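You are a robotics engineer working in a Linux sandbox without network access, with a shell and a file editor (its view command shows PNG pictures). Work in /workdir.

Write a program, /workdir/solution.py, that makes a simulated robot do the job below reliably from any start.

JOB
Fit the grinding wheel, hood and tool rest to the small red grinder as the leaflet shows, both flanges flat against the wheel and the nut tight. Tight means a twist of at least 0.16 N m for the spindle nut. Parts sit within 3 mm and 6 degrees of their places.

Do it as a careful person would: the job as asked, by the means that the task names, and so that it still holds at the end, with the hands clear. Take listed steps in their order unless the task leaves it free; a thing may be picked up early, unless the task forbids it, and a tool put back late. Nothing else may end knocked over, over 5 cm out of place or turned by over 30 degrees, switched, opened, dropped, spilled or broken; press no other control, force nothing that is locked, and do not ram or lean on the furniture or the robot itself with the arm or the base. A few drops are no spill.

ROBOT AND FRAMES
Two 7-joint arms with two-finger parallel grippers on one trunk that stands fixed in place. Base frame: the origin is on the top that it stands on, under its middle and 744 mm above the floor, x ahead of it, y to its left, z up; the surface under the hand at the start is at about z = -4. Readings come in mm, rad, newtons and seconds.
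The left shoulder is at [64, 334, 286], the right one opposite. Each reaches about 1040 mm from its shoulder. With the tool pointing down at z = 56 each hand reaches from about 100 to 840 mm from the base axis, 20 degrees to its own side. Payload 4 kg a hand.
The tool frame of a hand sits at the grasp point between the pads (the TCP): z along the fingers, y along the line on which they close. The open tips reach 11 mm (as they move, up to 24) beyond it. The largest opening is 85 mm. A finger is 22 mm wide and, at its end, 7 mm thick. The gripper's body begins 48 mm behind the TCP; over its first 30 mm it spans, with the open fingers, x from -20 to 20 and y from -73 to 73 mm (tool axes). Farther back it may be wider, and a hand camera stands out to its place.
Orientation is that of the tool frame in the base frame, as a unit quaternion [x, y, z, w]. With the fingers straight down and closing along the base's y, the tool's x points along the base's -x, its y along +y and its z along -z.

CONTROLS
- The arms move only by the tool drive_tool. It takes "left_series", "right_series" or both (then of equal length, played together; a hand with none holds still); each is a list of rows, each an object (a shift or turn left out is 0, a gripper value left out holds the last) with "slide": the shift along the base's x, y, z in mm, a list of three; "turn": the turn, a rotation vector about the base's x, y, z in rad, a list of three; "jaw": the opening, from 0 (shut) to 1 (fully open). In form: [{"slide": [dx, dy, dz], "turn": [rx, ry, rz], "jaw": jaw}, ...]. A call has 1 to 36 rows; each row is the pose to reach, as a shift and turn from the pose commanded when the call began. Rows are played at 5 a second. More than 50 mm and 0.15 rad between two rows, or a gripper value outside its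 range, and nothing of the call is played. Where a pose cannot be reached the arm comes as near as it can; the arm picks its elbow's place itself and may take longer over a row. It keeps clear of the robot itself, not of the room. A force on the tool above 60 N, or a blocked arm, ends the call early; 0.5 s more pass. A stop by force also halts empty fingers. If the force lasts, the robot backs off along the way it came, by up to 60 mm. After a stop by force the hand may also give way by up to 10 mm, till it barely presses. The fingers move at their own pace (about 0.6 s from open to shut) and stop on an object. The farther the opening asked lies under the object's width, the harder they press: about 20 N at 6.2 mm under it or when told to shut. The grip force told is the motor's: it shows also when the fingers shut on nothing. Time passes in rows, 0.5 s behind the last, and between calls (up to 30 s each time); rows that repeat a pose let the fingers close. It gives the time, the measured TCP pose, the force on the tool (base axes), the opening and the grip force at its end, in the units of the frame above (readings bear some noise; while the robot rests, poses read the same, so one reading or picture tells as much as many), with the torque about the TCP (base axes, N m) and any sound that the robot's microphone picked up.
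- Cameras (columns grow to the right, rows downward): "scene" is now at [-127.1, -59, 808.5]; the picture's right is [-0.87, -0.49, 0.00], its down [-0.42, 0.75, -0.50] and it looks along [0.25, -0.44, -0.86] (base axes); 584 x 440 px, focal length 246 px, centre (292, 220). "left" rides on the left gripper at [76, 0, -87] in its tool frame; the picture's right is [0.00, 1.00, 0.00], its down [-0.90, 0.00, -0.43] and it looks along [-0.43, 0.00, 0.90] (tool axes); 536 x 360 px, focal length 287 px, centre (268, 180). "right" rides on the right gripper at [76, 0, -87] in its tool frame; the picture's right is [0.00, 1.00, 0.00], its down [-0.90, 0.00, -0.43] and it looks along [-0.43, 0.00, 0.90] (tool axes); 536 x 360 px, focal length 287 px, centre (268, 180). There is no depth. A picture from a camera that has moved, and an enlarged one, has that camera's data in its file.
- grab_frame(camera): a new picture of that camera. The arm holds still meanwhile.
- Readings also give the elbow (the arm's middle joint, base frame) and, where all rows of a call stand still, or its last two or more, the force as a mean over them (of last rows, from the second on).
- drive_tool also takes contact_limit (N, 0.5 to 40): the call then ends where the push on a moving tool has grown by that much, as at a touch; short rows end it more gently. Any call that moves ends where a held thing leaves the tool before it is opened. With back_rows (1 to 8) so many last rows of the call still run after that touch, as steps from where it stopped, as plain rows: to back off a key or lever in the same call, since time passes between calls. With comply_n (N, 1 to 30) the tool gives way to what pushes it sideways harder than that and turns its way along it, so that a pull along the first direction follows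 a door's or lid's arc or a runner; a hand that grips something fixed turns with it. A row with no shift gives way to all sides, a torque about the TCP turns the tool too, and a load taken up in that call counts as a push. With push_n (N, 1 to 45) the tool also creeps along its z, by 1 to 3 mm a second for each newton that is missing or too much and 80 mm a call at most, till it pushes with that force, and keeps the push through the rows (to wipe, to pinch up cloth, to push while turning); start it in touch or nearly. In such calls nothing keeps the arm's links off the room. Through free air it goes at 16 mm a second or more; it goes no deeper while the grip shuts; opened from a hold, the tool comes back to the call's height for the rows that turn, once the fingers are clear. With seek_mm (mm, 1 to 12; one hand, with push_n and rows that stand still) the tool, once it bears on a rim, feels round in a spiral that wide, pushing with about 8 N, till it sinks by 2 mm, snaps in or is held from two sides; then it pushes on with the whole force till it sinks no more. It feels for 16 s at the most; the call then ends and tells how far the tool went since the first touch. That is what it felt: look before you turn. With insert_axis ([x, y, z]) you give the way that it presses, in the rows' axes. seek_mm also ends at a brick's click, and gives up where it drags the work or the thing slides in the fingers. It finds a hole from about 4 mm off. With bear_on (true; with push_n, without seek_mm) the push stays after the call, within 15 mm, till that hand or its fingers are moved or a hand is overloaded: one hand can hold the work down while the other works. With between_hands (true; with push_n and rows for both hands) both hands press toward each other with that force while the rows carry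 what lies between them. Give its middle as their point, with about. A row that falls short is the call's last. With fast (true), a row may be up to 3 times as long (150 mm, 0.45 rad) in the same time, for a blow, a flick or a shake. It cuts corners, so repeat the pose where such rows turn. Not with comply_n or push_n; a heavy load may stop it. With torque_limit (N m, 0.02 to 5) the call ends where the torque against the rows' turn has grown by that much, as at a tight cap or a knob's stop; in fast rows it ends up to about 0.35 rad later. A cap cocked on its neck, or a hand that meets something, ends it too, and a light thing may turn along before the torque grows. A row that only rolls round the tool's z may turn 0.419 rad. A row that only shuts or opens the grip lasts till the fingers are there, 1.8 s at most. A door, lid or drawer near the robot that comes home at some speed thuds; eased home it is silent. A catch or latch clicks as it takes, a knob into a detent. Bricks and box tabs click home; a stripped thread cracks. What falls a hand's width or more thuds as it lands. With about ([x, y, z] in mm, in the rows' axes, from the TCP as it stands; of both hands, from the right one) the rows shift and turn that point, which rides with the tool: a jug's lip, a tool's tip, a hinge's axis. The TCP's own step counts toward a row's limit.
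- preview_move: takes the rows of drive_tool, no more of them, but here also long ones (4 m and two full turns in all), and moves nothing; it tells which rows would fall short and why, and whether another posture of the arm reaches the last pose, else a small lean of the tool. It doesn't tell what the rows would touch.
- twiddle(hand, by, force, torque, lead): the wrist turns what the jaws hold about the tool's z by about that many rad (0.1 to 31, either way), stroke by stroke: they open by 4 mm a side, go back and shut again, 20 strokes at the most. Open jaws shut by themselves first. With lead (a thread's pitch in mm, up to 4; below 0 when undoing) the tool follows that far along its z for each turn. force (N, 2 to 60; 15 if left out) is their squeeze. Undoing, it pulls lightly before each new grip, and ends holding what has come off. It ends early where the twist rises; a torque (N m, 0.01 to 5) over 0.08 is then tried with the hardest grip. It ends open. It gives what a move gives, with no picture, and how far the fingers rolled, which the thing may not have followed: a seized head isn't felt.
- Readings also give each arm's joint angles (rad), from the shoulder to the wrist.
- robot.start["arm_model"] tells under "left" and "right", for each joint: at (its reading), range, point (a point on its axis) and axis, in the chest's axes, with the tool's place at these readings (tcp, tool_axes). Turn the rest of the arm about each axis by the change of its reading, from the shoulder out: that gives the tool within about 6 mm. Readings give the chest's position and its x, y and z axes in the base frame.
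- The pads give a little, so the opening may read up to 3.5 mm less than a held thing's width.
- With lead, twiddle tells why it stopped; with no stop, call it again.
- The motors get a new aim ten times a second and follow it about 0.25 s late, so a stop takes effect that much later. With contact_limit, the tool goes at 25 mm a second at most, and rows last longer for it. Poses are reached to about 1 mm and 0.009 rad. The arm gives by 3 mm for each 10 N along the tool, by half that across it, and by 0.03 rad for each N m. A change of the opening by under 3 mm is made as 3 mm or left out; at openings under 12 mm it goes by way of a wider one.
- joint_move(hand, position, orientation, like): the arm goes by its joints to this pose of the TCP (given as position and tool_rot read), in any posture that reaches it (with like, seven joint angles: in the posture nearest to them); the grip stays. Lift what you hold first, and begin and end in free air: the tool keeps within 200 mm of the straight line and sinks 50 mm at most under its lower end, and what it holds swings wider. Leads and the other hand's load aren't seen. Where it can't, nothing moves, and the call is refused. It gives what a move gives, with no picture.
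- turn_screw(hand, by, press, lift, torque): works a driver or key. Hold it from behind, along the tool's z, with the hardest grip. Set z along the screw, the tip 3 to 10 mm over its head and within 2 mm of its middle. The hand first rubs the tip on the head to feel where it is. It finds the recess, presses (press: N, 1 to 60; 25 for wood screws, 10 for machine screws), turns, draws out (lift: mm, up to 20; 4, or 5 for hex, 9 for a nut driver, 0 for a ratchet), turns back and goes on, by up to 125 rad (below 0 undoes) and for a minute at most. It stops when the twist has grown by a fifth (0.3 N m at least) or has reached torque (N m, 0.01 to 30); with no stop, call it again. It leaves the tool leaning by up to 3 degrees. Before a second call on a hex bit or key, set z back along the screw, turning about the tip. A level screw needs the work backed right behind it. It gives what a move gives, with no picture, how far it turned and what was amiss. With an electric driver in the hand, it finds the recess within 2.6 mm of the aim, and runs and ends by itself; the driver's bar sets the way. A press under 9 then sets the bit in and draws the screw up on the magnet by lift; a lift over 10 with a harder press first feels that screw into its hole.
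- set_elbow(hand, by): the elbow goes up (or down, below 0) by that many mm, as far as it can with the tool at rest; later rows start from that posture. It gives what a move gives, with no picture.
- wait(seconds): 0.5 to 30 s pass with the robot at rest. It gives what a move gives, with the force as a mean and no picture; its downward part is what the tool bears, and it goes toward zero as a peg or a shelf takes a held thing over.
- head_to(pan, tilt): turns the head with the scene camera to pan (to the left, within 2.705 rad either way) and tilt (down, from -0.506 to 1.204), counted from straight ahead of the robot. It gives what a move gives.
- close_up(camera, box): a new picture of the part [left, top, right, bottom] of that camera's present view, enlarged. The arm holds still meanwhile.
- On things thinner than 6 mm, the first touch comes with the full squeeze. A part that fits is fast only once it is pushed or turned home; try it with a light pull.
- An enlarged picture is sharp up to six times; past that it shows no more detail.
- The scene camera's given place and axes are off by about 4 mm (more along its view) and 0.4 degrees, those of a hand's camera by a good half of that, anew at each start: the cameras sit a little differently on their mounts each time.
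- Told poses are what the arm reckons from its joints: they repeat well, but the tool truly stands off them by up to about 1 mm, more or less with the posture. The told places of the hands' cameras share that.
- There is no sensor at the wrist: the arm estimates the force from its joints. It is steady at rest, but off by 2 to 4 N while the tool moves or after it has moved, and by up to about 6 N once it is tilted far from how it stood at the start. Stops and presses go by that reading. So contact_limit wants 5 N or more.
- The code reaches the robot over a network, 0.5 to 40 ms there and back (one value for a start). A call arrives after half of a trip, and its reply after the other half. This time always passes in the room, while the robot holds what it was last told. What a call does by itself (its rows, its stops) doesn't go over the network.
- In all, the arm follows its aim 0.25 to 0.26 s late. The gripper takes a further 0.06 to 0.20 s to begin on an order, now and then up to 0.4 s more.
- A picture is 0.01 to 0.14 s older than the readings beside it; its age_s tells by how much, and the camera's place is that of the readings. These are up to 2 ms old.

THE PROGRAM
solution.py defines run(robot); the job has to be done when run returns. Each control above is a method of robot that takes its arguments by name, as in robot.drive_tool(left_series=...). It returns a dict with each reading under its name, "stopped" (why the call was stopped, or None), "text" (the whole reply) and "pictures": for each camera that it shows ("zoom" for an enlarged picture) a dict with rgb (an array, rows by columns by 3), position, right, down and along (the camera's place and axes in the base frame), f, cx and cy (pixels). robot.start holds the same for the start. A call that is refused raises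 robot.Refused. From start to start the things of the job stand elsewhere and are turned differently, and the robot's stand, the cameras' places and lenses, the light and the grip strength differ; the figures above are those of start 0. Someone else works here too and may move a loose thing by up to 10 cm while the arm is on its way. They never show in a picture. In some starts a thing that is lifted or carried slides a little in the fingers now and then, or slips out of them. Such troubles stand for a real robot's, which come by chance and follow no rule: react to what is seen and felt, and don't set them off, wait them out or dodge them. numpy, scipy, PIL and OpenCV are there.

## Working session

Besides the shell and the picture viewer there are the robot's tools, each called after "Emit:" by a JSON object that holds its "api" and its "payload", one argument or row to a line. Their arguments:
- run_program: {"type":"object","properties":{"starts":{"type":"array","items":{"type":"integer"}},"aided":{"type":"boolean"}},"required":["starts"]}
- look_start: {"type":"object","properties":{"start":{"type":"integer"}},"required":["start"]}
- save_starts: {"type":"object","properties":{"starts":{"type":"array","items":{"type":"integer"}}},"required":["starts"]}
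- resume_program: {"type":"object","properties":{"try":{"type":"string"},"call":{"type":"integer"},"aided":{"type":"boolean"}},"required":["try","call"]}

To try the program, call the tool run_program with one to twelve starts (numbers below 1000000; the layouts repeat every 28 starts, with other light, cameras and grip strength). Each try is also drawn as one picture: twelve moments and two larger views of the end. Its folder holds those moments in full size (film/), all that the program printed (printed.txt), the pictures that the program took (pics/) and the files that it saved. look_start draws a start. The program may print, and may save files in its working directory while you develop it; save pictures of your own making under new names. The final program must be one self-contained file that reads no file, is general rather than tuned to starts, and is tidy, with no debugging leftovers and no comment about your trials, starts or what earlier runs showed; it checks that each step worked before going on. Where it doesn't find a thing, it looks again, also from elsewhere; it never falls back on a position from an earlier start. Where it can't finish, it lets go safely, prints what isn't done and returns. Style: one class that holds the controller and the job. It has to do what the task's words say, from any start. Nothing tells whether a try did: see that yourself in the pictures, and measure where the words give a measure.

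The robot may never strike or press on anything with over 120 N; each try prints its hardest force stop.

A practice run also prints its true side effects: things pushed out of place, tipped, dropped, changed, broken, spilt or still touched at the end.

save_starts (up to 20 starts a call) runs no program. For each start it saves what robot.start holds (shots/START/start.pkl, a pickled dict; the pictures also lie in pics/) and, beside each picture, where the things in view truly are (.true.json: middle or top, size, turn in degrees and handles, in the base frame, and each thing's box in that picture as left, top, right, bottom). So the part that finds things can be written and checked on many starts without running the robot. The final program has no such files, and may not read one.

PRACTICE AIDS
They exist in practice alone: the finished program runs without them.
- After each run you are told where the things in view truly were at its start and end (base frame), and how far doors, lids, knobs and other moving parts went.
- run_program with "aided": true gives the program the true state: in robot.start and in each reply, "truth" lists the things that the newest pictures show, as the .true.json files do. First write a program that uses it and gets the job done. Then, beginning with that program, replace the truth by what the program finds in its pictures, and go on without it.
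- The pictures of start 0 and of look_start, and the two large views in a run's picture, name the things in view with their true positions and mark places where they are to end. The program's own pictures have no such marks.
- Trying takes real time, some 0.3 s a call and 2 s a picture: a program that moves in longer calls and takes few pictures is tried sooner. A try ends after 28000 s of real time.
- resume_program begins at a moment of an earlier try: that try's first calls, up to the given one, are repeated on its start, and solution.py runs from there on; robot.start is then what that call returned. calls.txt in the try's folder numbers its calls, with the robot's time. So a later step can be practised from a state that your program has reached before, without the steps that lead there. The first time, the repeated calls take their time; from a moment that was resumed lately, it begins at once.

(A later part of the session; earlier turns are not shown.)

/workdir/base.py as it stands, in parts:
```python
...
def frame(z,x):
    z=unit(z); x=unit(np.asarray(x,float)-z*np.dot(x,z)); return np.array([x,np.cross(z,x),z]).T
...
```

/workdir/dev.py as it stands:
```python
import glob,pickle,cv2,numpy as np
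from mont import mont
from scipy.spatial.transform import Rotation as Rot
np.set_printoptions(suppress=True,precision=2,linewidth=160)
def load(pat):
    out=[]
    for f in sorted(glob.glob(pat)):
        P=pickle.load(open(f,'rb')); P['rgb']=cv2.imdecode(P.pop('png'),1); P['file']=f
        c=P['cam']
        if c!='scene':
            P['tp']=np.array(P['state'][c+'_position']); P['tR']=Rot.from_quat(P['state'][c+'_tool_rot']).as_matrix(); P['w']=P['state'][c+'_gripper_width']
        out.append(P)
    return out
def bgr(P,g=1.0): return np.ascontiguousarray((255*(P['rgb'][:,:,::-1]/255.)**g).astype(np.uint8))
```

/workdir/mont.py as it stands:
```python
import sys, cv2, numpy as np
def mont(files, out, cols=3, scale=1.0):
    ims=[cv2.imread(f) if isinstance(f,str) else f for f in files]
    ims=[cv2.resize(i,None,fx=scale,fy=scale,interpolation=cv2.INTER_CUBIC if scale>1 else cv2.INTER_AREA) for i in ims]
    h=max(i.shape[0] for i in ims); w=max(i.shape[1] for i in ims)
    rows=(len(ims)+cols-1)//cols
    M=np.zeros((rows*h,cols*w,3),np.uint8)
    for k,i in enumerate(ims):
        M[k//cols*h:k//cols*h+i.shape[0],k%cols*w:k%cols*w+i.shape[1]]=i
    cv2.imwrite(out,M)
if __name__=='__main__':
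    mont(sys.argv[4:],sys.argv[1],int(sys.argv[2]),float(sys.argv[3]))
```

View /workdir/tmp/m.png

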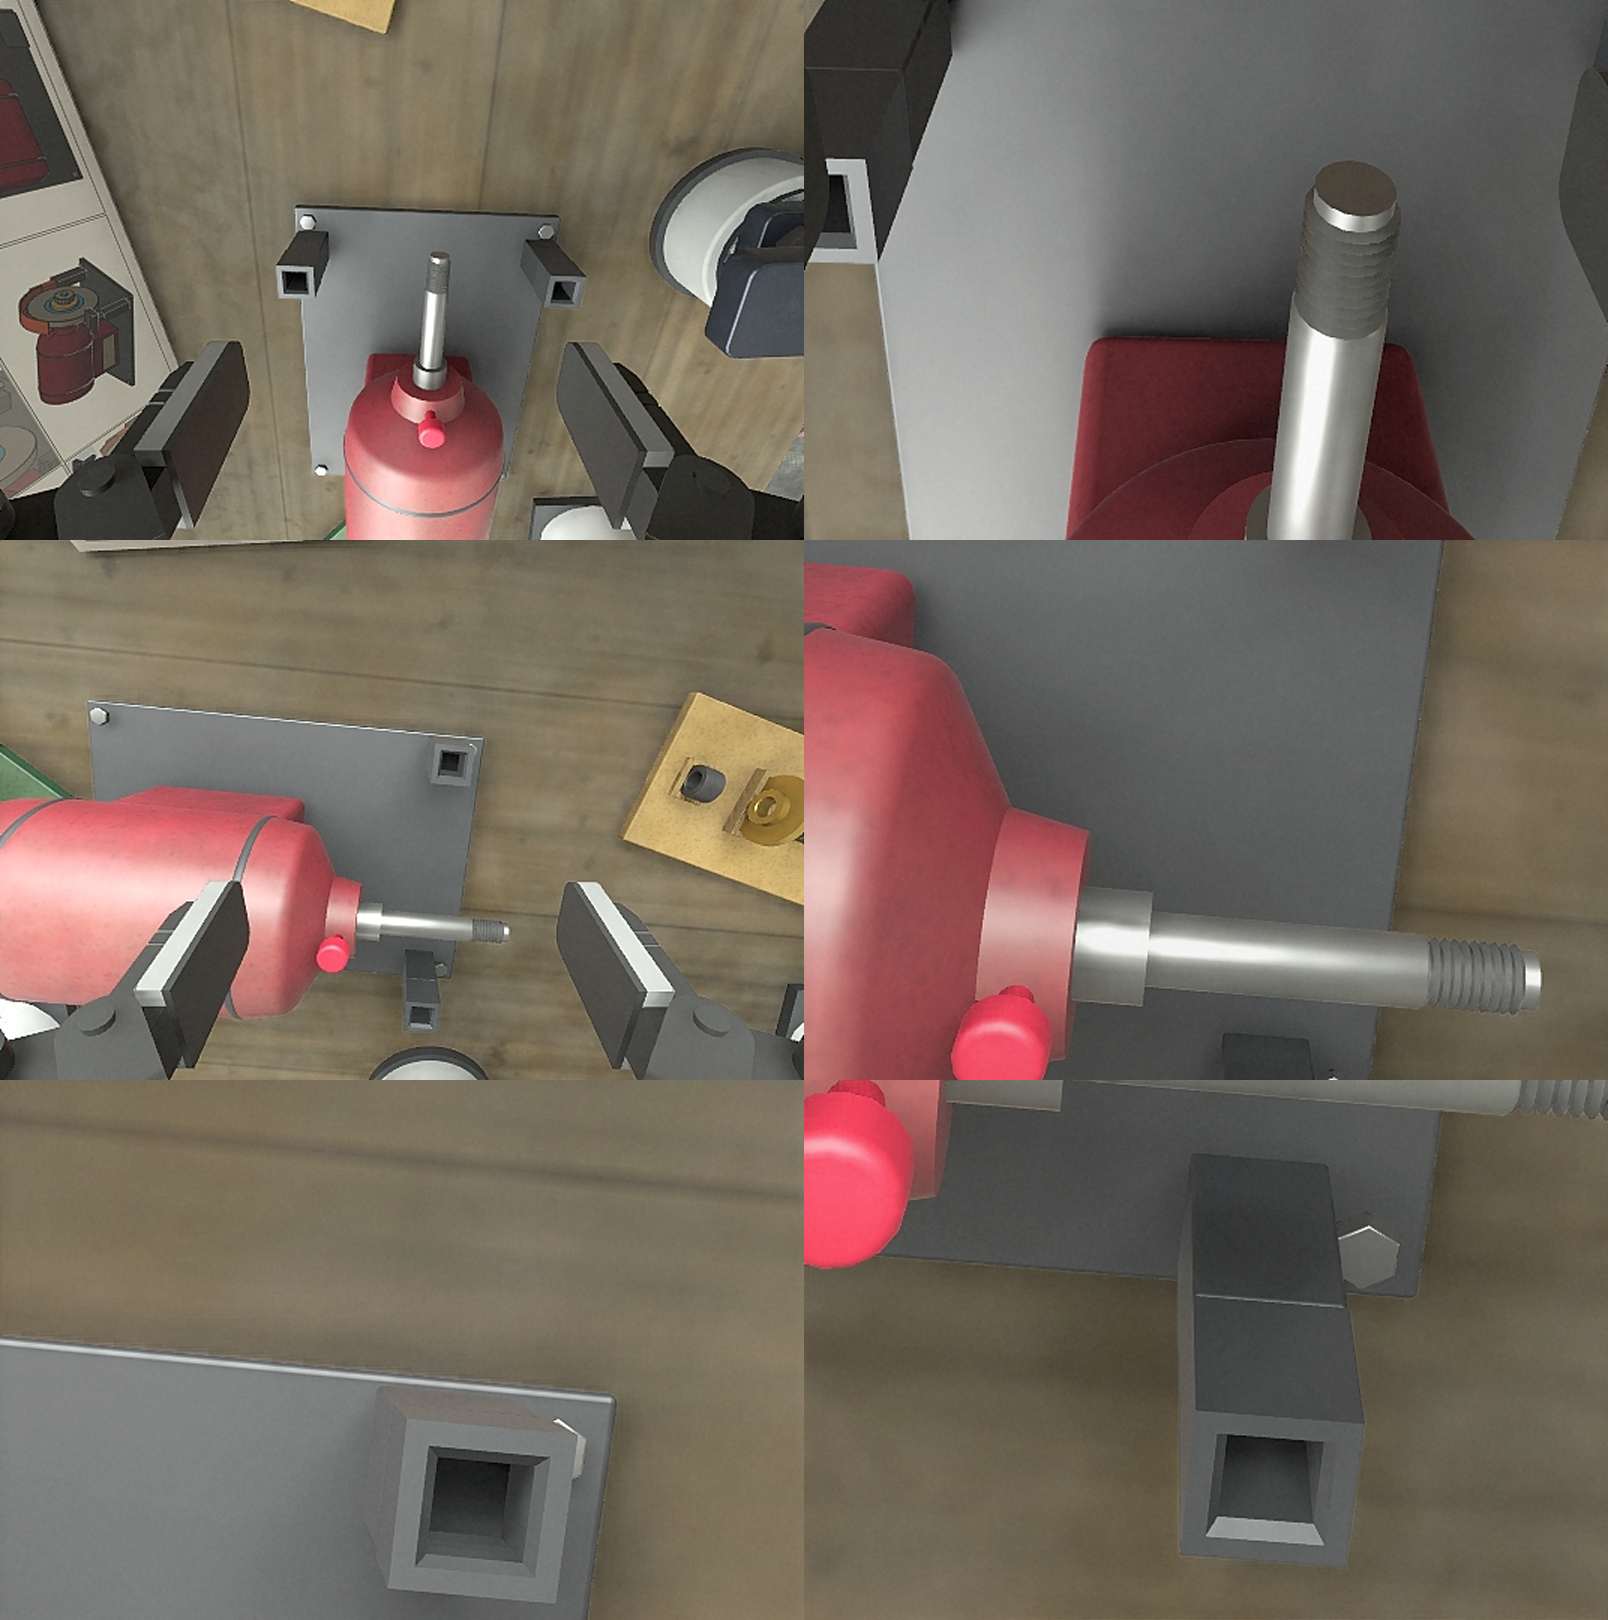

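```bash
cd /workdir; cat >> dev.py <<'E'
def _ray(P,uv):
    d=P['along']+((uv[0]-P['cx'])*P['right']+(uv[1]-P['cy'])*P['down'])/P['f']; return d/np.linalg.norm(d)
def tri(*obs):
    A=np.zeros((3,3)); b=np.zeros(3)
    for P,uv in obs:
        d=_ray(P,uv); M=np.eye(3)-np.outer(d,d); A+=M; b+=M@P['position']
    return np.linalg.solve(A,b)
def onplane(P,uv,X,n):
    d=_ray(P,uv); n=np.array(n,float); return P['position']+d*((np.array(X)-P['position'])@n)/(d@n)
def loadpic(f):
    import json
    P={k:np.array(v) if isinstance(v,list) else v for k,v in json.load(open(f+'.json')).items()}
    P['rgb']=cv2.imread(f+'.png')[:,:,::-1].copy(); return P
E
python3 - <<'E'
from dev import *
L=load('runs/007_start8/s*_g.pkl')
a=lambda u,v:(L[0],(u/1.5,v/1.5)); b=lambda u,v:(L[8],(u/1.5,(v-540)/1.5)); c=lambda u,v:(L[9],((u-804)/1.5,(v-540)/1.5))
tip=tri(a(440,256),b(509,931)); sh=tri(a(430,367),b(381,922)); print(tip,sh)
ax=tip-sh; ax[2]=0; ax/=np.linalg.norm(ax); print(np.degrees(np.arctan2(ax[1],ax[0])))
R=np.array([ax,np.cross([0,0,1],ax),[0,0,1]]); s=.967
f=lambda X:R@(X-sh)/s
for n,p,q in [('tip',(440,256),(509,931)),('rear',(295,281),(451,764)),('front',(566,291),(421,1016)),('pl rr',(296,208),(483,738)),('pl fr',(559,219),(452,977)),('button',(432,437),(332,958)),('boltrl',(321,470),(99,716)),('ped',(370,355),(304,800))]:
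    print(n,f(tri(a(*p),b(*q))))
zp=tri(a(296,208),b(483,738))
print('pl rl',f(onplane(*b(88,701),zp,[0,0,1])),'ped',f(onplane(*b(155,786),zp,[0,0,1])))
n=L[9]['position']-sh; n-=ax*(n@ax)
for p in [(1152,892),(1082,886),(1089,831),(1010,806),(945,662),(830,626),(1150,912),(1428,935),(1520,943),(1540,955)]:
    X=f(onplane(*c(*p),sh,n)); print(p,X[0].round(1),np.hypot(*X[1:]).round(1))
S=loadpic('runs/005_start8/pics/013_zoom'); n=S['position']-sh; n-=ax*(n@ax)
for p in [(1467,275),(1624,303),(1340,135),(1295,368),(1103,95),(1052,323),(1385,147),(1040,93),(995,150),(984,205)]:
    X=f(onplane(S,((p[0]-876)/1.5,p[1]/1.5),sh,n)); print(p,X[0].round(1),np.hypot(*X[1:]).round(1))
zt=tri(a(295,281),b(451,764))
for p in [(404,1418),(578,1431),(556,1603),(388,1588),(430,1445),(549,1455),(415,1565),(438,1458),(537,1466)]:
    print(f(onplane(L[10],(p[0]/1.5,(p[1]-1080)/1.5),zt,[0,0,1])))
E
```

```text
[213.67 -31.46  91.34] [220.26  34.81  93.52]
-95.68053331243371
tip [68.87 -0.   -2.25]
rear [ 31.72  83.12 -38.5 ]
front [ 32.84 -85.77 -37.93]
pl rr [  59.56   95.32 -100.63]
pl fr [ 61.36 -94.68 -96.05]
button [-20.26  -1.13  33.31]
boltrl [-205.32   84.92  -96.63]
ped [-62.68  39.6  -93.53]
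pl rl [-216.01   92.74 -100.63] ped [-172.15   37.18 -100.63]
(1152, 892) -0.4 9.6
(1082, 886) -12.6 9.6
(1089, 831) -12.5 19.1
(1010, 806) -26.8 22.2
(945, 662) -41.6 46.8
(830, 626) -63.1 51.4
(1150, 912) -0.4 6.2
(1428, 935) 48.3 6.6
(1520, 943) 64.6 6.7
(1540, 955) 68.2 4.9
(1467, 275) -8.1 1.3
(1624, 303) 58.3 1.8
(1340, 135) -72.0 49.5
(1295, 368) -72.1 50.2
(1103, 95) -175.9 48.2
(1052, 323) -178.1 51.1
(1385, 147) -52.1 47.9
(1040, 93) -203.2 44.2
(995, 150) -217.7 16.7
(984, 205) -217.6 7.3
[ 20.43  92.83 -38.5 ]
[ 43.51  93.43 -38.5 ]
[ 43.79  70.24 -38.5 ]
[ 20.96  70.03 -38.5 ]
[ 24.27  89.65 -38.5 ]
[ 40.13  89.91 -38.5 ]
[ 24.21  73.5  -38.5 ]
[ 25.53  88.05 -38.5 ]
[ 38.74  88.31 -38.5 ]
```

```bash
cd /workdir; mkdir -p src; cat > src/a_geom.py <<'E'
"""Fits the grinding wheel, the hood and the tool rest to the small grinder.

Things are found by laying edge models of them over the hand cameras' pictures.
Lengths are in mm and angles in rad. A pose is a 4 x 4 matrix; that of a part of
the kit also carries the kit's size, which is measured on the grinder.
"""
import itertools

import cv2
import numpy as np
from scipy.spatial.transform import Rotation

X, Y, Z = np.eye(3)
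HANDS = ("right", "left")


# ---------------------------------------------------------------- poses

def unit(v):
    return v / np.maximum(np.linalg.norm(v, axis=-1, keepdims=True), 1e-12)


def wrap(angle):
    return (angle + np.pi) % (2 * np.pi) - np.pi


def pose_of(place=(0, 0, 0), axes=np.eye(3)):
    pose = np.eye(4)
    pose[:3, :3], pose[:3, 3] = axes, place
    return pose


def shift(x=0.0, y=0.0, z=0.0):
    return pose_of((x, y, z))


def turn(vector):
    return pose_of(axes=cv2.Rodrigues(np.array(vector, float))[0])


def sized(size):
    return pose_of(axes=size * np.eye(3))


def rigid(pose):
    """The pose without its size."""
    return pose_of(pose[:3, 3], unit(pose[:3, :3].T).T)


def carry(pose, points):
    return np.asarray(points, float) @ pose[:3, :3].T + pose[:3, 3]


def inverse(pose):
    return np.linalg.inv(pose)


def heading(pose):
    return np.arctan2(pose[1, 0], pose[0, 0])


def difference(start, goal):
    """The shift and the rotation vector, in base axes, that lead from one pose to another."""
    spin = rigid(goal)[:3, :3] @ rigid(start)[:3, :3].T
    return goal[:3, 3] - start[:3, 3], Rotation.from_matrix(spin).as_rotvec()


def nudged(pose, slide, spin=(0, 0, 0)):
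    """The pose shifted, and turned about its own origin, in base axes."""
    return pose_of(pose[:3, 3] + slide, turn(spin)[:3, :3] @ pose[:3, :3])


E
cat > src/b_shape.py <<'E'
# ---------------------------------------------------------------- edge models
# A model is made of pieces: "edge" rows are points with their tangents, "flank"
# rows lie on a surface round the x axis, and a "solid" is a convex body that hides.

def line(start, end, step):
    start, end = np.array(start, float), np.array(end, float)
    count = max(1, int(np.linalg.norm(end - start) / step + 0.43))
    points = start + np.outer((np.arange(count) + 0.5) / count, end - start)
    return [("edge", np.hstack([points, np.tile(unit(end - start), (count, 1))]))]


def loop(corners, step):
    return [piece for a, b in zip(corners, corners[1:] + corners[:1]) for piece in line(a, b, step)]


def square(x, y, z, half, step):
    return loop([(x + i * half, y + j * half, z) for i, j in ((1, 1), (-1, 1), (-1, -1), (1, -1))], step)


def ring(x, radius, step, span=(0, 2 * np.pi)):
    count = max(8, int(radius * (span[1] - span[0]) / step))
    angle = span[0] + (np.arange(count) + 0.5) / count * (span[1] - span[0])
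    cos, sin, zero = np.cos(angle), np.sin(angle), np.zeros(count)
    return [("edge", np.stack([zero + x, radius * cos, radius * sin, zero, -sin, cos], 1))]


def block(low, high):
    return [("solid", np.column_stack([np.vstack([-np.eye(3), np.eye(3)]), np.r_[np.negative(low), high]]))]


def box(low, high, step):
    pieces = block(low, high)
    for corner in itertools.product((0, 1), repeat=3):
        for axis in np.flatnonzero(np.array(corner) == 0):
            start = np.where(corner, high, low).astype(float)
            pieces += line(start, start + np.eye(3)[axis] * (high[axis] - low[axis]), step)
    return pieces


def drum(x0, r0, x1, r1):
    angle = np.arange(24) * np.pi / 12
    slope = (r1 - r0) / (x1 - x0)
    sides = np.stack([np.full(24, -slope), np.cos(angle), np.sin(angle),
                      np.full(24, r0 - slope * x0 - 0.009 * max(r0, r1))], 1) / np.hypot(1, slope)
    return [("solid", np.vstack([sides, [-1, 0, 0, -x0], [1, 0, 0, x1]]))]


def cone(x0, r0, x1, r1, step):
    count = max(1, int(np.hypot(x1 - x0, r1 - r0) / step + 0.43))
    rows = [(x0 + t * (x1 - x0), r0 + t * (r1 - r0), (r1 - r0) / (x1 - x0), side)
            for t in (np.arange(count) + 0.5) / count for side in (-1, 1)]
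    return [("flank", np.array(rows))] + drum(x0, r0, x1, r1)


def disc(x0, x1, radius, step):
    return cone(x0, radius, x1, radius, step) + ring(x0, radius, step) + ring(x1, radius, step)


def model_of(pieces):
    def rows(kind, width):
        return np.vstack([np.zeros((0, width))] + [data for name, data in pieces if name == kind])
    return {"edge": rows("edge", 6), "flank": rows("flank", 4),
            "solid": [data for name, data in pieces if name == "solid"]}


def hidden(model, points, eye):
    """Which points the model's solids hide from the eye, all in the model's frame."""
    covered = np.zeros(len(points), bool)
    for planes in model["solid"]:
        out = points @ planes[:, :3].T - planes[:, 3] + 0.05
        rate = (eye - points) @ planes[:, :3].T
        cross = -out / np.where(np.abs(rate) < 1e-9, 1e-9, rate)
        enter = np.where(rate <= -1e-9, cross, 0).max(1).clip(0)
        covered |= enter < np.where(rate > -1e-9, cross, 1).min(1).clip(None, 1)
    return covered


def outline(model, eye):
    """Points and tangents of the edges that the eye sees, in the model's frame."""
    x, radius, slope, side = model["flank"].T
    cos = (radius + slope * (eye[0] - x)) / max(np.hypot(eye[1], eye[2]), 1e-6)
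    angle = np.arctan2(eye[2], eye[1]) + side * np.arccos(cos.clip(-1, 1))
    flank = np.stack([x, radius * np.cos(angle), radius * np.sin(angle),
                      np.ones_like(x), slope * np.cos(angle), slope * np.sin(angle)], 1)
    rows = np.vstack([model["edge"], flank[np.abs(cos) < 0.98]])
    rows = rows[~hidden(model, rows[:, :3], eye)]
    return rows[:, :3], rows[:, 3:]


E
cat > src/d_vision.py <<'E'
# ---------------------------------------------------------------- pictures

def view_of(picture, mount=np.eye(4), screens=()):
    """A picture with its camera's pose. Screens are (model, pose) pairs that hide things in it."""
    axes = np.column_stack([picture["right"], picture["down"], picture["along"]])
    camera = pose_of(picture["position"], Rotation.from_matrix(axes).as_matrix())
    rgb = np.asarray(picture["rgb"], np.float32)
    return {"camera": camera @ mount, "f": picture["f"], "centre": np.array([picture["cx"], picture["cy"]]),
            "rgb": rgb, "tone": np.log(cv2.GaussianBlur(rgb, (0, 0), 0.6) + 0.5 * rgb.mean() + 1),
            "screens": list(screens)}


def to_pixels(view, local):
    return view["centre"] + view["f"] * local[..., :2] / np.maximum(local[..., 2:], 1.0)


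def project(view, points):
    return to_pixels(view, carry(inverse(view["camera"]), points))


def on_level(view, pixels, z):
    """Where the rays through pixels meet the level plane at z."""
    flat = (np.asarray(pixels, float) - view["centre"]) / view["f"]
    rays = np.concatenate([flat, np.ones_like(flat[..., :1])], -1) @ view["camera"][:3, :3].T
    eye = view["camera"][:3, 3]
    return eye + rays * (z - eye[2]) / np.minimum(rays[..., 2:], -1e-3)


def in_sight(view, points, skip=None):
    pixels = project(view, points)
    seen = ((pixels > 2) & (pixels < np.array(view["rgb"].shape[1::-1]) - 2)).all(-1)
    for model, pose in view["screens"]:
        if model is not skip:
            back = inverse(pose)
            seen[seen] = ~hidden(model, carry(back, points[seen]), carry(back, view["camera"][:3, 3]))
    return seen


def seen_edges(view, model, pose):
    points, tangents = outline(model, carry(inverse(pose), view["camera"][:3, 3]))
    seen = in_sight(view, carry(pose, points), skip=model)
    return points[seen], tangents[seen]


def sample(image, pixels):
    """Bilinear samples at a two-dimensional array of pixel places."""
    grid = np.asarray(pixels, np.float32) - 0.5
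    return cv2.remap(image, grid[..., 0], grid[..., 1], cv2.INTER_LINEAR, borderMode=cv2.BORDER_REPLICATE)


def probe(view, model, pose, reach):
    """The picture's edges that lie within reach of each seen edge point, across it."""
    points, tangents = seen_edges(view, model, pose)
    if len(points) < 3:
        return None
    local = inverse(view["camera"]) @ pose
    pixels = to_pixels(view, carry(local, points))
    along = unit(to_pixels(view, carry(local, points + 0.1 * tangents)) - pixels)
    normals = np.stack([-along[:, 1], along[:, 0]], 1)
    zoom = view["f"] / np.median(carry(local, points)[:, 2])
    half = int(np.clip(reach * zoom, 2, 60)) + 3
    steps = np.arange(-half, half + 1.0)
    across = pixels[:, None] + steps[:, None] * normals[:, None]
    strips = [np.mean([sample(view["tone"], across + (k + j) * along[:, None]) for j in (-0.5, 0.5)], 0)
              for k in (-2, 0, 2)]
    slopes = np.array([strip[:, 2:] - strip[:, :-2] for strip in strips])
    mean = slopes.mean(0)
    strength = np.sqrt(np.maximum((mean ** 2).sum(-1) - 1.5 * slopes.var(0).sum(-1), 0))
    before, middle, after = strength[:, :-2], strength[:, 1:-1], strength[:, 2:]
    peak = (middle > before) & (middle >= after)
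    offsets = steps[2:-2] + peak * 0.5 * (before - after) / np.minimum(before - 2 * middle + after, -1e-9)
    halo = cv2.dilate(middle.astype(np.float32), np.ones((1, 7), np.uint8))
    weights = peak * middle ** 2 / (middle ** 2 + 0.07 ** 2) * (middle > 0.3 * halo)
    return {"points": points, "pixels": pixels, "normals": normals,
            "offsets": offsets, "weights": weights, "zoom": zoom}


def fit(scene, spread, blurs):
    """Adjusts parameters till the edges of scene(parameters), a list of (view, model, pose), lie on
    the pictures' edges. The parameters start at 0 and are expected within about their spread; blurs
    are the distances over which edges attract, stage by stage. Returns the parameters and, for each
    entry of the scene, the numbers of edge points that are confirmed and that are in sight."""
    spread = np.asarray(spread, float)
    values = np.zeros(len(spread))

    def misses(trial):
        return [((project(view, carry(pose, found["points"])) - found["pixels"]) * found["normals"]).sum(1)
                for (view, _, pose), found in zip(scene(trial), probes) if found]

    for blur in blurs:
        probes = [probe(view, model, pose, 3 * blur) for view, model, pose in scene(values)]
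        live = [found for found in probes if found]
        if not live:
            break
        rates = [np.stack(columns, 1) / 1e-3
                 for columns in zip(*(misses(values + 1e-3 * step) for step in np.diag(spread)))]
        change = np.zeros(len(spread))
        for _ in range(8):
            matrix, pull = np.eye(len(spread)), -values / spread
            for found, rate in zip(live, rates):
                sigma = max(0.7, blur * found["zoom"])
                odds = found["weights"] * np.exp(-0.5 * ((found["offsets"] - (rate @ change)[:, None]) / sigma) ** 2)
                total = odds.sum(1) + 1e-9
                weight = total / (total + 0.15) / sigma ** 2
                matrix += rate.T @ (rate * weight[:, None])
                pull += rate.T @ (weight * (odds * found["offsets"]).sum(1) / total)
            change = np.linalg.solve(matrix, pull)
        values = values + change * spread
    return values, np.array([support(*entry) for entry in scene(values)])


def support(view, model, pose):
    """The numbers of edge points that the picture confirms, and that are in sight."""
    found = probe(view, model, pose, 0.5)
    if not found:
        return 0.0, 0
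    near = np.abs(found["offsets"]) < max(1.0, 0.25 * found["zoom"])
    return (found["weights"] * near).max(1).sum(), len(near)


def share(counts):
    confirmed, in_view = np.reshape(counts, (-1, 2)).sum(0)
    return confirmed / (in_view + 5)


E
cat >> dev.py <<'E'
import os
for _f in sorted(glob.glob('/workdir/src/[a-e]_*.py')): exec(compile(open(_f).read(),_f,'exec'))
def overlay(view,items,k=1.5,g=.8):
    im=cv2.resize(bgr(view,g),None,fx=k,fy=k,interpolation=cv2.INTER_CUBIC)
    for model,pose in items:
        f=probe(view,model,pose,.5)
        if not f: continue
        ok=(f['weights']*(np.abs(f['offsets'])<max(1,.25*f['zoom']))).max(1)
        for p,o in zip(f['pixels'],ok):
            cv2.circle(im,tuple(((p*k-.5)*16).astype(int)),18,(0,255,0) if o>.4 else (255,0,255),-1,cv2.LINE_AA,4)
    return im
E
cat > fitfing.py <<'E'
from dev import *
# finger model check on start pictures
def tip(w): return 23.9-57.5*(1-np.sqrt(1-((w/2-5.5)/57.5)**2))
def fingers(w,t=None):
    t=tip(w) if t is None else t
    return model_of(box((-11,w/2,t-37.5),(11,w/2+7.5,t),2)+box((-11,-w/2-7.5,t-37.5),(11,-w/2,t),2))
L=load('runs/007_start8/s*fing.pkl')
ims=[]
for i in (0,1,4,10):
    P=L[i]; ims.append(overlay(view_of(P),[(fingers(P['w']),pose_of(P['tp'],P['tR']))]))
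mont(ims,'tmp/m.png',2)
E
python3 fitfing.py
```

```text
(no output)
```

View /workdir/tmp/m.png

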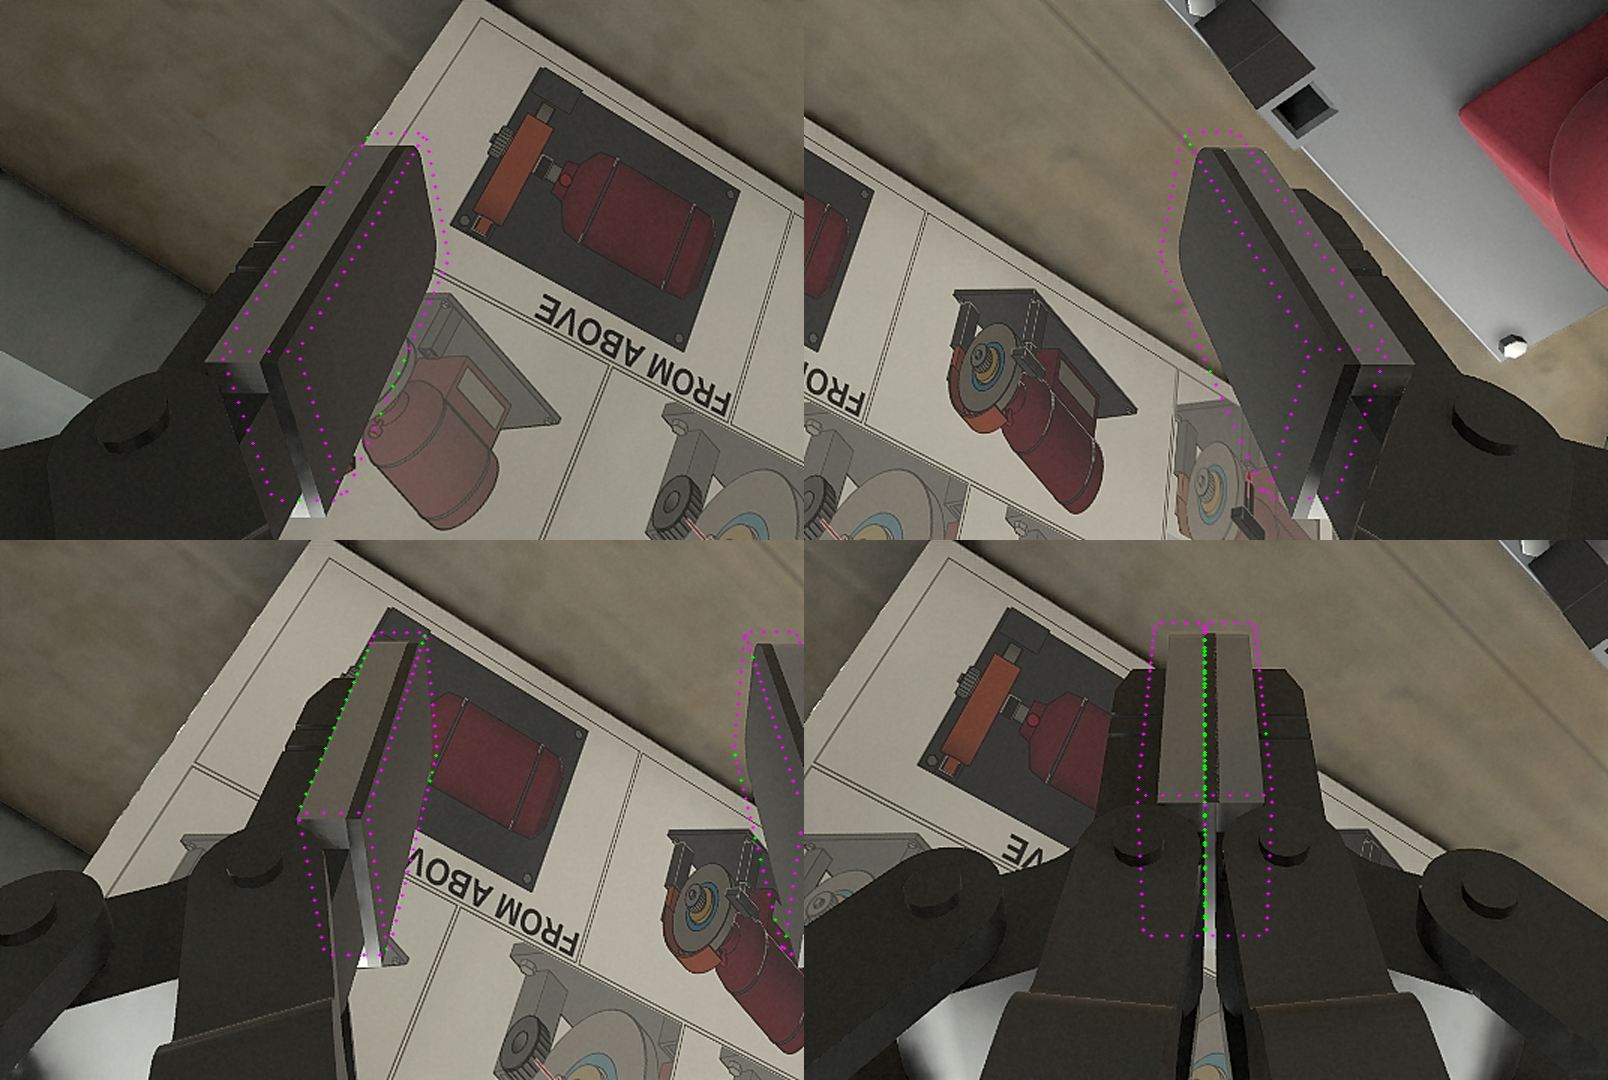

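```bash
cd /workdir; cat > fitfing.py <<'E'
from dev import *
def tip(w): return 24.1-57.5*(1-np.sqrt(1-((w/2-5.7)/57.5)**2))
def fingers(w,d):
    t=tip(w); b=t-37.5+d[5]; out=[]
    for s in (-1,1):
        i=w/2+d[0]; m=w/2+1.3+d[1]; o=w/2+7+d[2]; sp=d[4]
        for y in (i,m,o): out+=line((11,s*(y),b+1),(11,s*(y+sp),t-3),2)
        out+=line((-11,s*i,b+12),(-11,s*(i+sp),t-3),2)+line((-8,s*(i+sp),t),(8,s*(i+sp),t),2)+line((-10,s*i,b),(10,s*i,b),2)
        out+=line((11,s*m,b),(11,s*o,b),1)+line((11,s*m,t-1.7+d[3]),(11,s*o,t-1.7+d[3]),1)
        lo,hi=sorted((s*(i+.3),s*o))
        out+=block((-11,lo,b),(11,hi,t-2))
    return model_of(out)
def mount(v): return shift(*v[:3])@shift(z=110)@turn(v[3:6])@shift(z=-110)
if __name__=='__main__':
  L=load('runs/007_start8/s*fing.pkl')
  for idx in [(0,1),(12,13),(2,3),(4,5),(0,1,2,3,4,5,6,7,8,9)]:
    V=[view_of(L[i]) for i in idx]
    x0=np.array([-.7,-1,3,0,0,0])
    def scene(x): return [(dict(v,camera=v['camera']@mount(x[:6]+x0)),fingers(L[i]['w'],x[6:]),pose_of(L[i]['tp'],L[i]['tR'])) for v,i in zip(V,idx)]
    x,c=fit(scene,[3,3,4,.005,.005,.005]+[.02 if len(idx)<3 else .3]*6,[2,1.5,1,.5,.3,.15,.1,.1])
    print(idx,x[:3]+x0[:3],x[3:6]*1000,x[6:],share(c))
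  mont([overlay(v,[(m,p)]) for v,m,p in [scene(x)[k] for k in (0,1,4,8)]],'tmp/m.png',2)
E
python3 fitfing.py
```

```text
(0, 1) [-0.72  0.94  5.52] [-7.18  3.58 -5.6 ] [0. 0. 0. 0. 0. 0.] 0.6854887462797619
(12, 13) [-0.63  1.    5.51] [-8.2   3.36 -5.46] [0. 0. 0. 0. 0. 0.] 0.6895794742321842
(2, 3) [-0.7   1.07  5.81] [-7.1   3.22 -5.14] [0. 0. 0. 0. 0. 0.] 0.6717419296345383
(4, 5) [-0.73  1.    5.72] [-9.87  3.39 -5.85] [0. 0. 0. 0. 0. 0.] 0.7145228257050386
(0, 1, 2, 3, 4, 5, 6, 7, 8, 9) [-0.72  1.04  5.81] [-11.21   3.41  -5.75] [0. 0. 0. 0. 0. 0.] 0.6480411011832101
```

View /workdir/tmp/m.png

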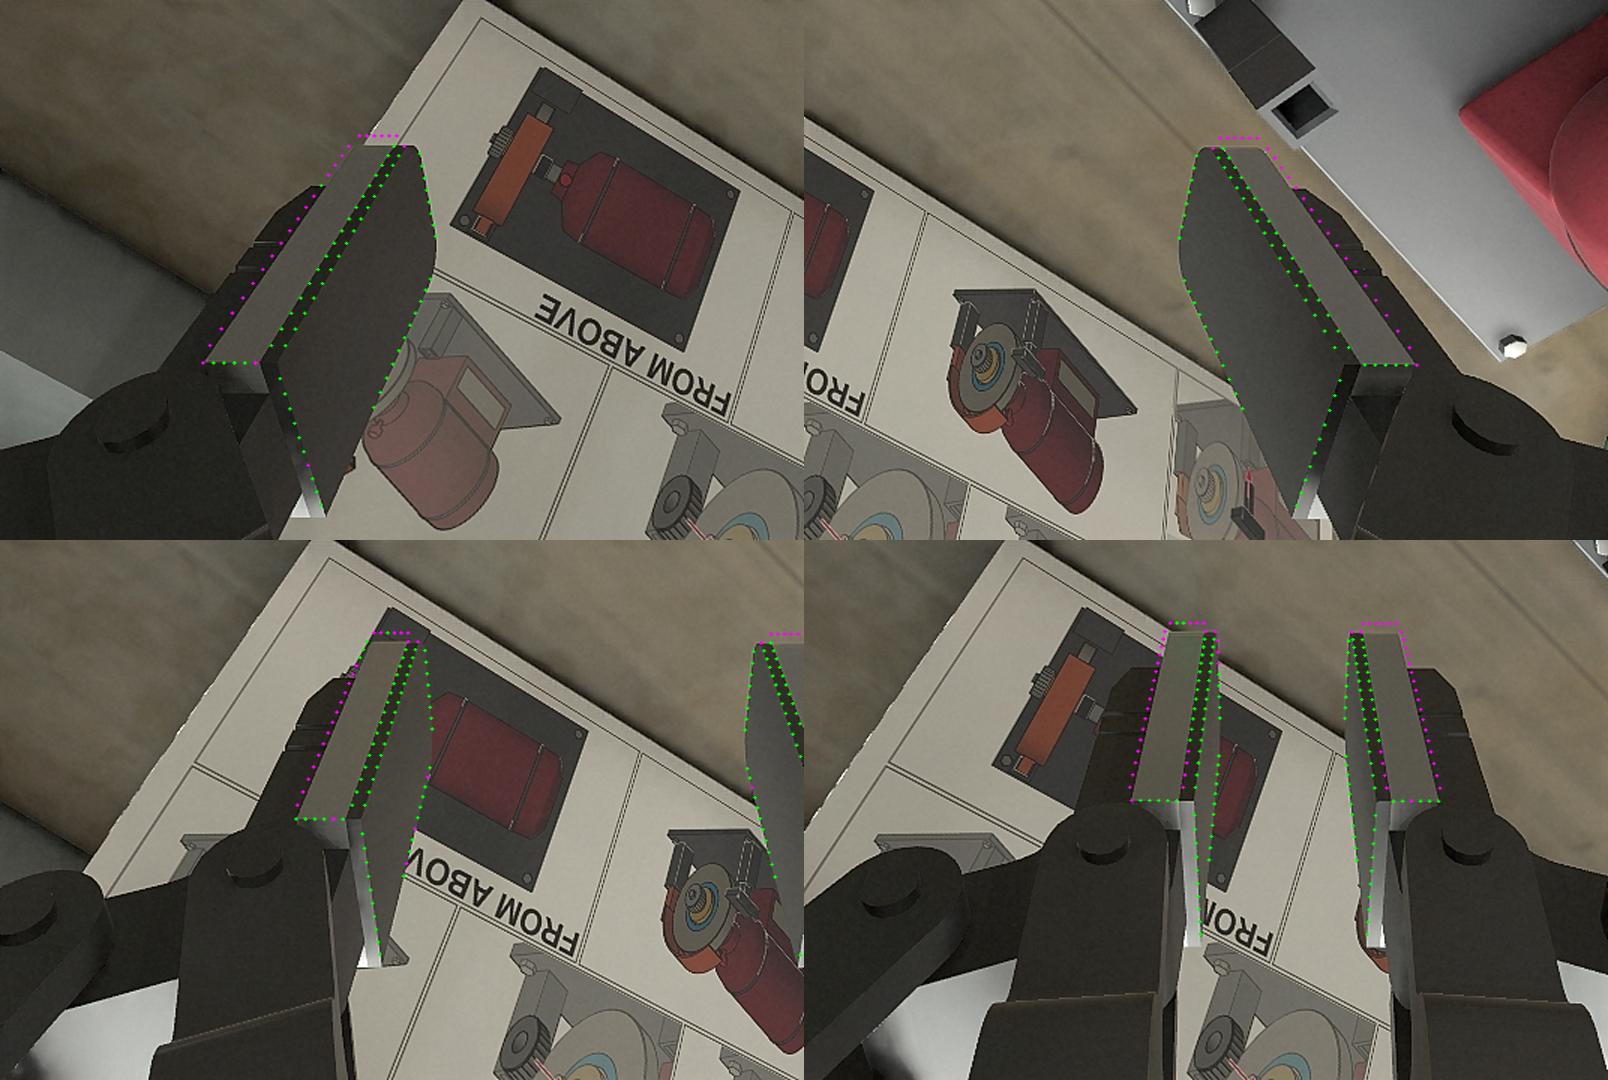

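```bash
cd /workdir; cat >> dev.py <<'E'
import inspect,re
from scipy.spatial import cKDTree
def _same(view,model,pose,pts):
    allp=outline(dict(model,solid=[]),carry(inverse(pose),view['camera'][:3,3]))[0]
    d,i=cKDTree(allp).query(pts)
    return np.where((d<.02)[:,None],allp[i],pts)
_s=open('/workdir/src/d_vision.py').read(); _s=_s[_s.index('def fit('):_s.index('def support(')]
_s=_s.replace('def fit(','def fitd(').replace('carry(pose, found["points"])','carry(pose,_same(view,_,pose,found["points"]))')
exec(_s)
E
sed -i 's/x,c=fit(/x,c=fitd(/; s/t-1.7+d/t-3.2+d/g; s/w\/2+7+d/w\/2+6.6+d/; s/\[.02 if len(idx)<3 else .3\]\*6/[.3,.3,.3,1,.3,.3]/;s/block((-11,lo,b),(11,hi,t-2))/block((-11,lo,b),(11,hi,t-5))/' fitfing.py; python3 fitfing.py
cat > fitgr.py <<'E'
from dev import *
from fitfing import mount,fingers
D=dict(r=6.2,xt=48.3,xe=64.5,rp=4.9,xp=68,rs=9.5,xn=-12.4,rn=19,xc=-26.5,rc=22,sx=32,ry=82.5,fy=-86,rz=-38,fz=-38,so=11.5,si=8,sh=6.4,sd=2,pz=-98,px=60,px0=-212,py=95,py0=-95,rm=50,b1=-63,b2=-170,xk=-42,rk=47,xm=-48,xm0=-190)
def grinder(d):
    d=type('d',(),d); st=2
    p=cone(0,d.r,d.xt,d.r,st)+ring(d.xt,d.r,1.5)+drum(d.xt,d.r,d.xe,d.r)+cone(d.xe,d.rp,d.xp,d.rp,1)+ring(d.xp,d.rp,1)+disc(d.xn,0,d.rs,st)
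    p+=cone(d.xc,d.rc,d.xn,d.rn,st)+ring(d.xn,d.rn,3)+ring(d.xc,d.rc,3)+cone(d.xk,d.rk,d.xc,d.rc,4)+cone(d.xm0,d.rm,d.xm,d.rm,6)+drum(d.xm,d.rm,d.xk,d.rk)+drum(-208,35,d.xm0,d.rm)
    p+=block((-172,-39,-98),(-62,39,-30))+block((-28,-8,22),(-12,8,35))
    for y,z in((d.ry,d.rz),(d.fy,d.fz)):
        p+=box((d.sx-d.so,y-d.so,d.pz),(d.sx+d.so,y+d.so,z),3)+square(d.sx,y,z,d.si,2)
    p+=loop([(d.px,d.py,d.pz),(d.px0,d.py,d.pz),(d.px0,d.py0,d.pz),(d.px,d.py0,d.pz)],8)
    return model_of(p)
def hand(w):
    return model_of([b for s in(-1,1) for b in block((-13,min(s*(w/2-2),s*(w/2+16)),-30),(13,max(s*(w/2-2),s*(w/2+16)),13))+block((-21,min(s*(w/2),s*90),-70),(21,max(s*w/2,s*90),-20))])
if __name__=='__main__':
    L=load('runs/007_start8/s*_g.pkl')
    V=[view_of(P,screens=[(hand(P['w']),pose_of(P['tp'],P['tR']))]) for P in L]
    m0=np.array([-.7,1,5.6,-.008,.0034,-.0055]); G0=shift(220,34.8,89)@turn([0,0,np.radians(-95.7)])@sized(.967)
    K=list(D)
    def scene(x):
        M=grinder({k:D[k]+v for k,v in zip(K,x[10:])}); G=nudged(G0,x[6:9],[0,0,x[9]])
        return [(dict(v,camera=nudged(v['camera'],x[10+len(K)+3*g:][:3])@mount(x[:6]+m0)),M,G) for v,g in zip(V,[0,0,1,1]+[2]*4+[3]*4+[4]*4+[5]*4)]
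    x,c=fitd(scene,[.1,.1,.1,.003,.003,.003,3,3,3,.02]+[.5]*len(K)+[.3]*18,[3,2,1.5,1,.7,.5,.3,.2,.1,.1])
    print(x[:3]+m0[:3],(x[3:6]+m0[3:])*1000,x[6:9]+G0[:3,3],np.degrees(x[9])-95.7,{k:round(float(D[k]+v),2) for k,v in zip(K,x[10:])},x[-18:].reshape(-1,3),c[:,0]/c[:,1])
    S=scene(x); mont([overlay(v,[(m,p)]) for v,m,p in [S[k] for k in (0,3,9,11)]],'tmp/m.png',2)
E
time python3 fitgr.py
```

```text
(0, 1) [-0.74  0.74  5.31] [-4.86  3.82 -5.91] [ 0.03  0.29  0.04 -0.22  0.01  0.03] 0.9055180730046453
(12, 13) [-0.66  0.8   5.26] [-4.59  3.63 -5.96] [ 0.01  0.28  0.03 -0.24  0.01  0.01] 0.9001846313476562
(2, 3) [-0.71  0.79  5.4 ] [-3.87  3.47 -5.49] [ 0.08  0.33  0.09 -0.29  0.04  0.04] 0.8975252306139146
(4, 5) [-0.75  0.8   5.5 ] [-3.22  3.04 -6.49] [-0.04  0.23 -0.03 -0.32  0.02  0.05] 0.9059105182516164
(0, 1, 2, 3, 4, 5, 6, 7, 8, 9) [-0.73  0.75  5.5 ] [-6.62  3.41 -5.95] [ 0.06 -1.23  0.08 -0.37 -0.03  0.15] 0.9108428211782903
[-0.67  0.54  5.45] [ 1.39  4.79 -7.09] [218.81  34.92  87.29] -94.8596512467547 {'r': 6.32, 'xt': 47.99, 'xe': 64.5, 'rp': 4.98, 'xp': 67.28, 'rs': 9.56, 'xn': -12.07, 'rn': 19.13, 'xc': -26.14, 'rc': 22.2, 'sx': 32.24, 'ry': 82.53, 'fy': -82.78, 'rz': -31.33, 'fz': -31.67, 'so': 11.01, 'si': 11.12, 'sh': 6.4, 'sd': 2.0, 'pz': -93.08, 'px': 59.57, 'px0': -211.06, 'py': 95.2, 'py0': -94.42, 'rm': 50.4, 'b1': -63.0, 'b2': -170.0, 'xk': -40.52, 'rk': 47.83, 'xm': -48.0, 'xm0': -190.0} [[-0.64 -0.49  0.3 ]
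 [-0.38 -1.04 -0.22]
 [ 0.22 -0.34 -0.08]
 [ 0.74  0.23 -0.07]
 [ 0.39  0.66 -0.28]
 [-0.32  0.97  0.37]] [0.78 0.83 0.85 0.8  0.68 0.76 0.71 0.79 0.62 0.76 0.63 0.78 0.69 0.75 0.83 0.72 0.77 0.81 0.84 0.49]
real	0m6.542s
user	0m7.791s
sys	0m0.114s
```

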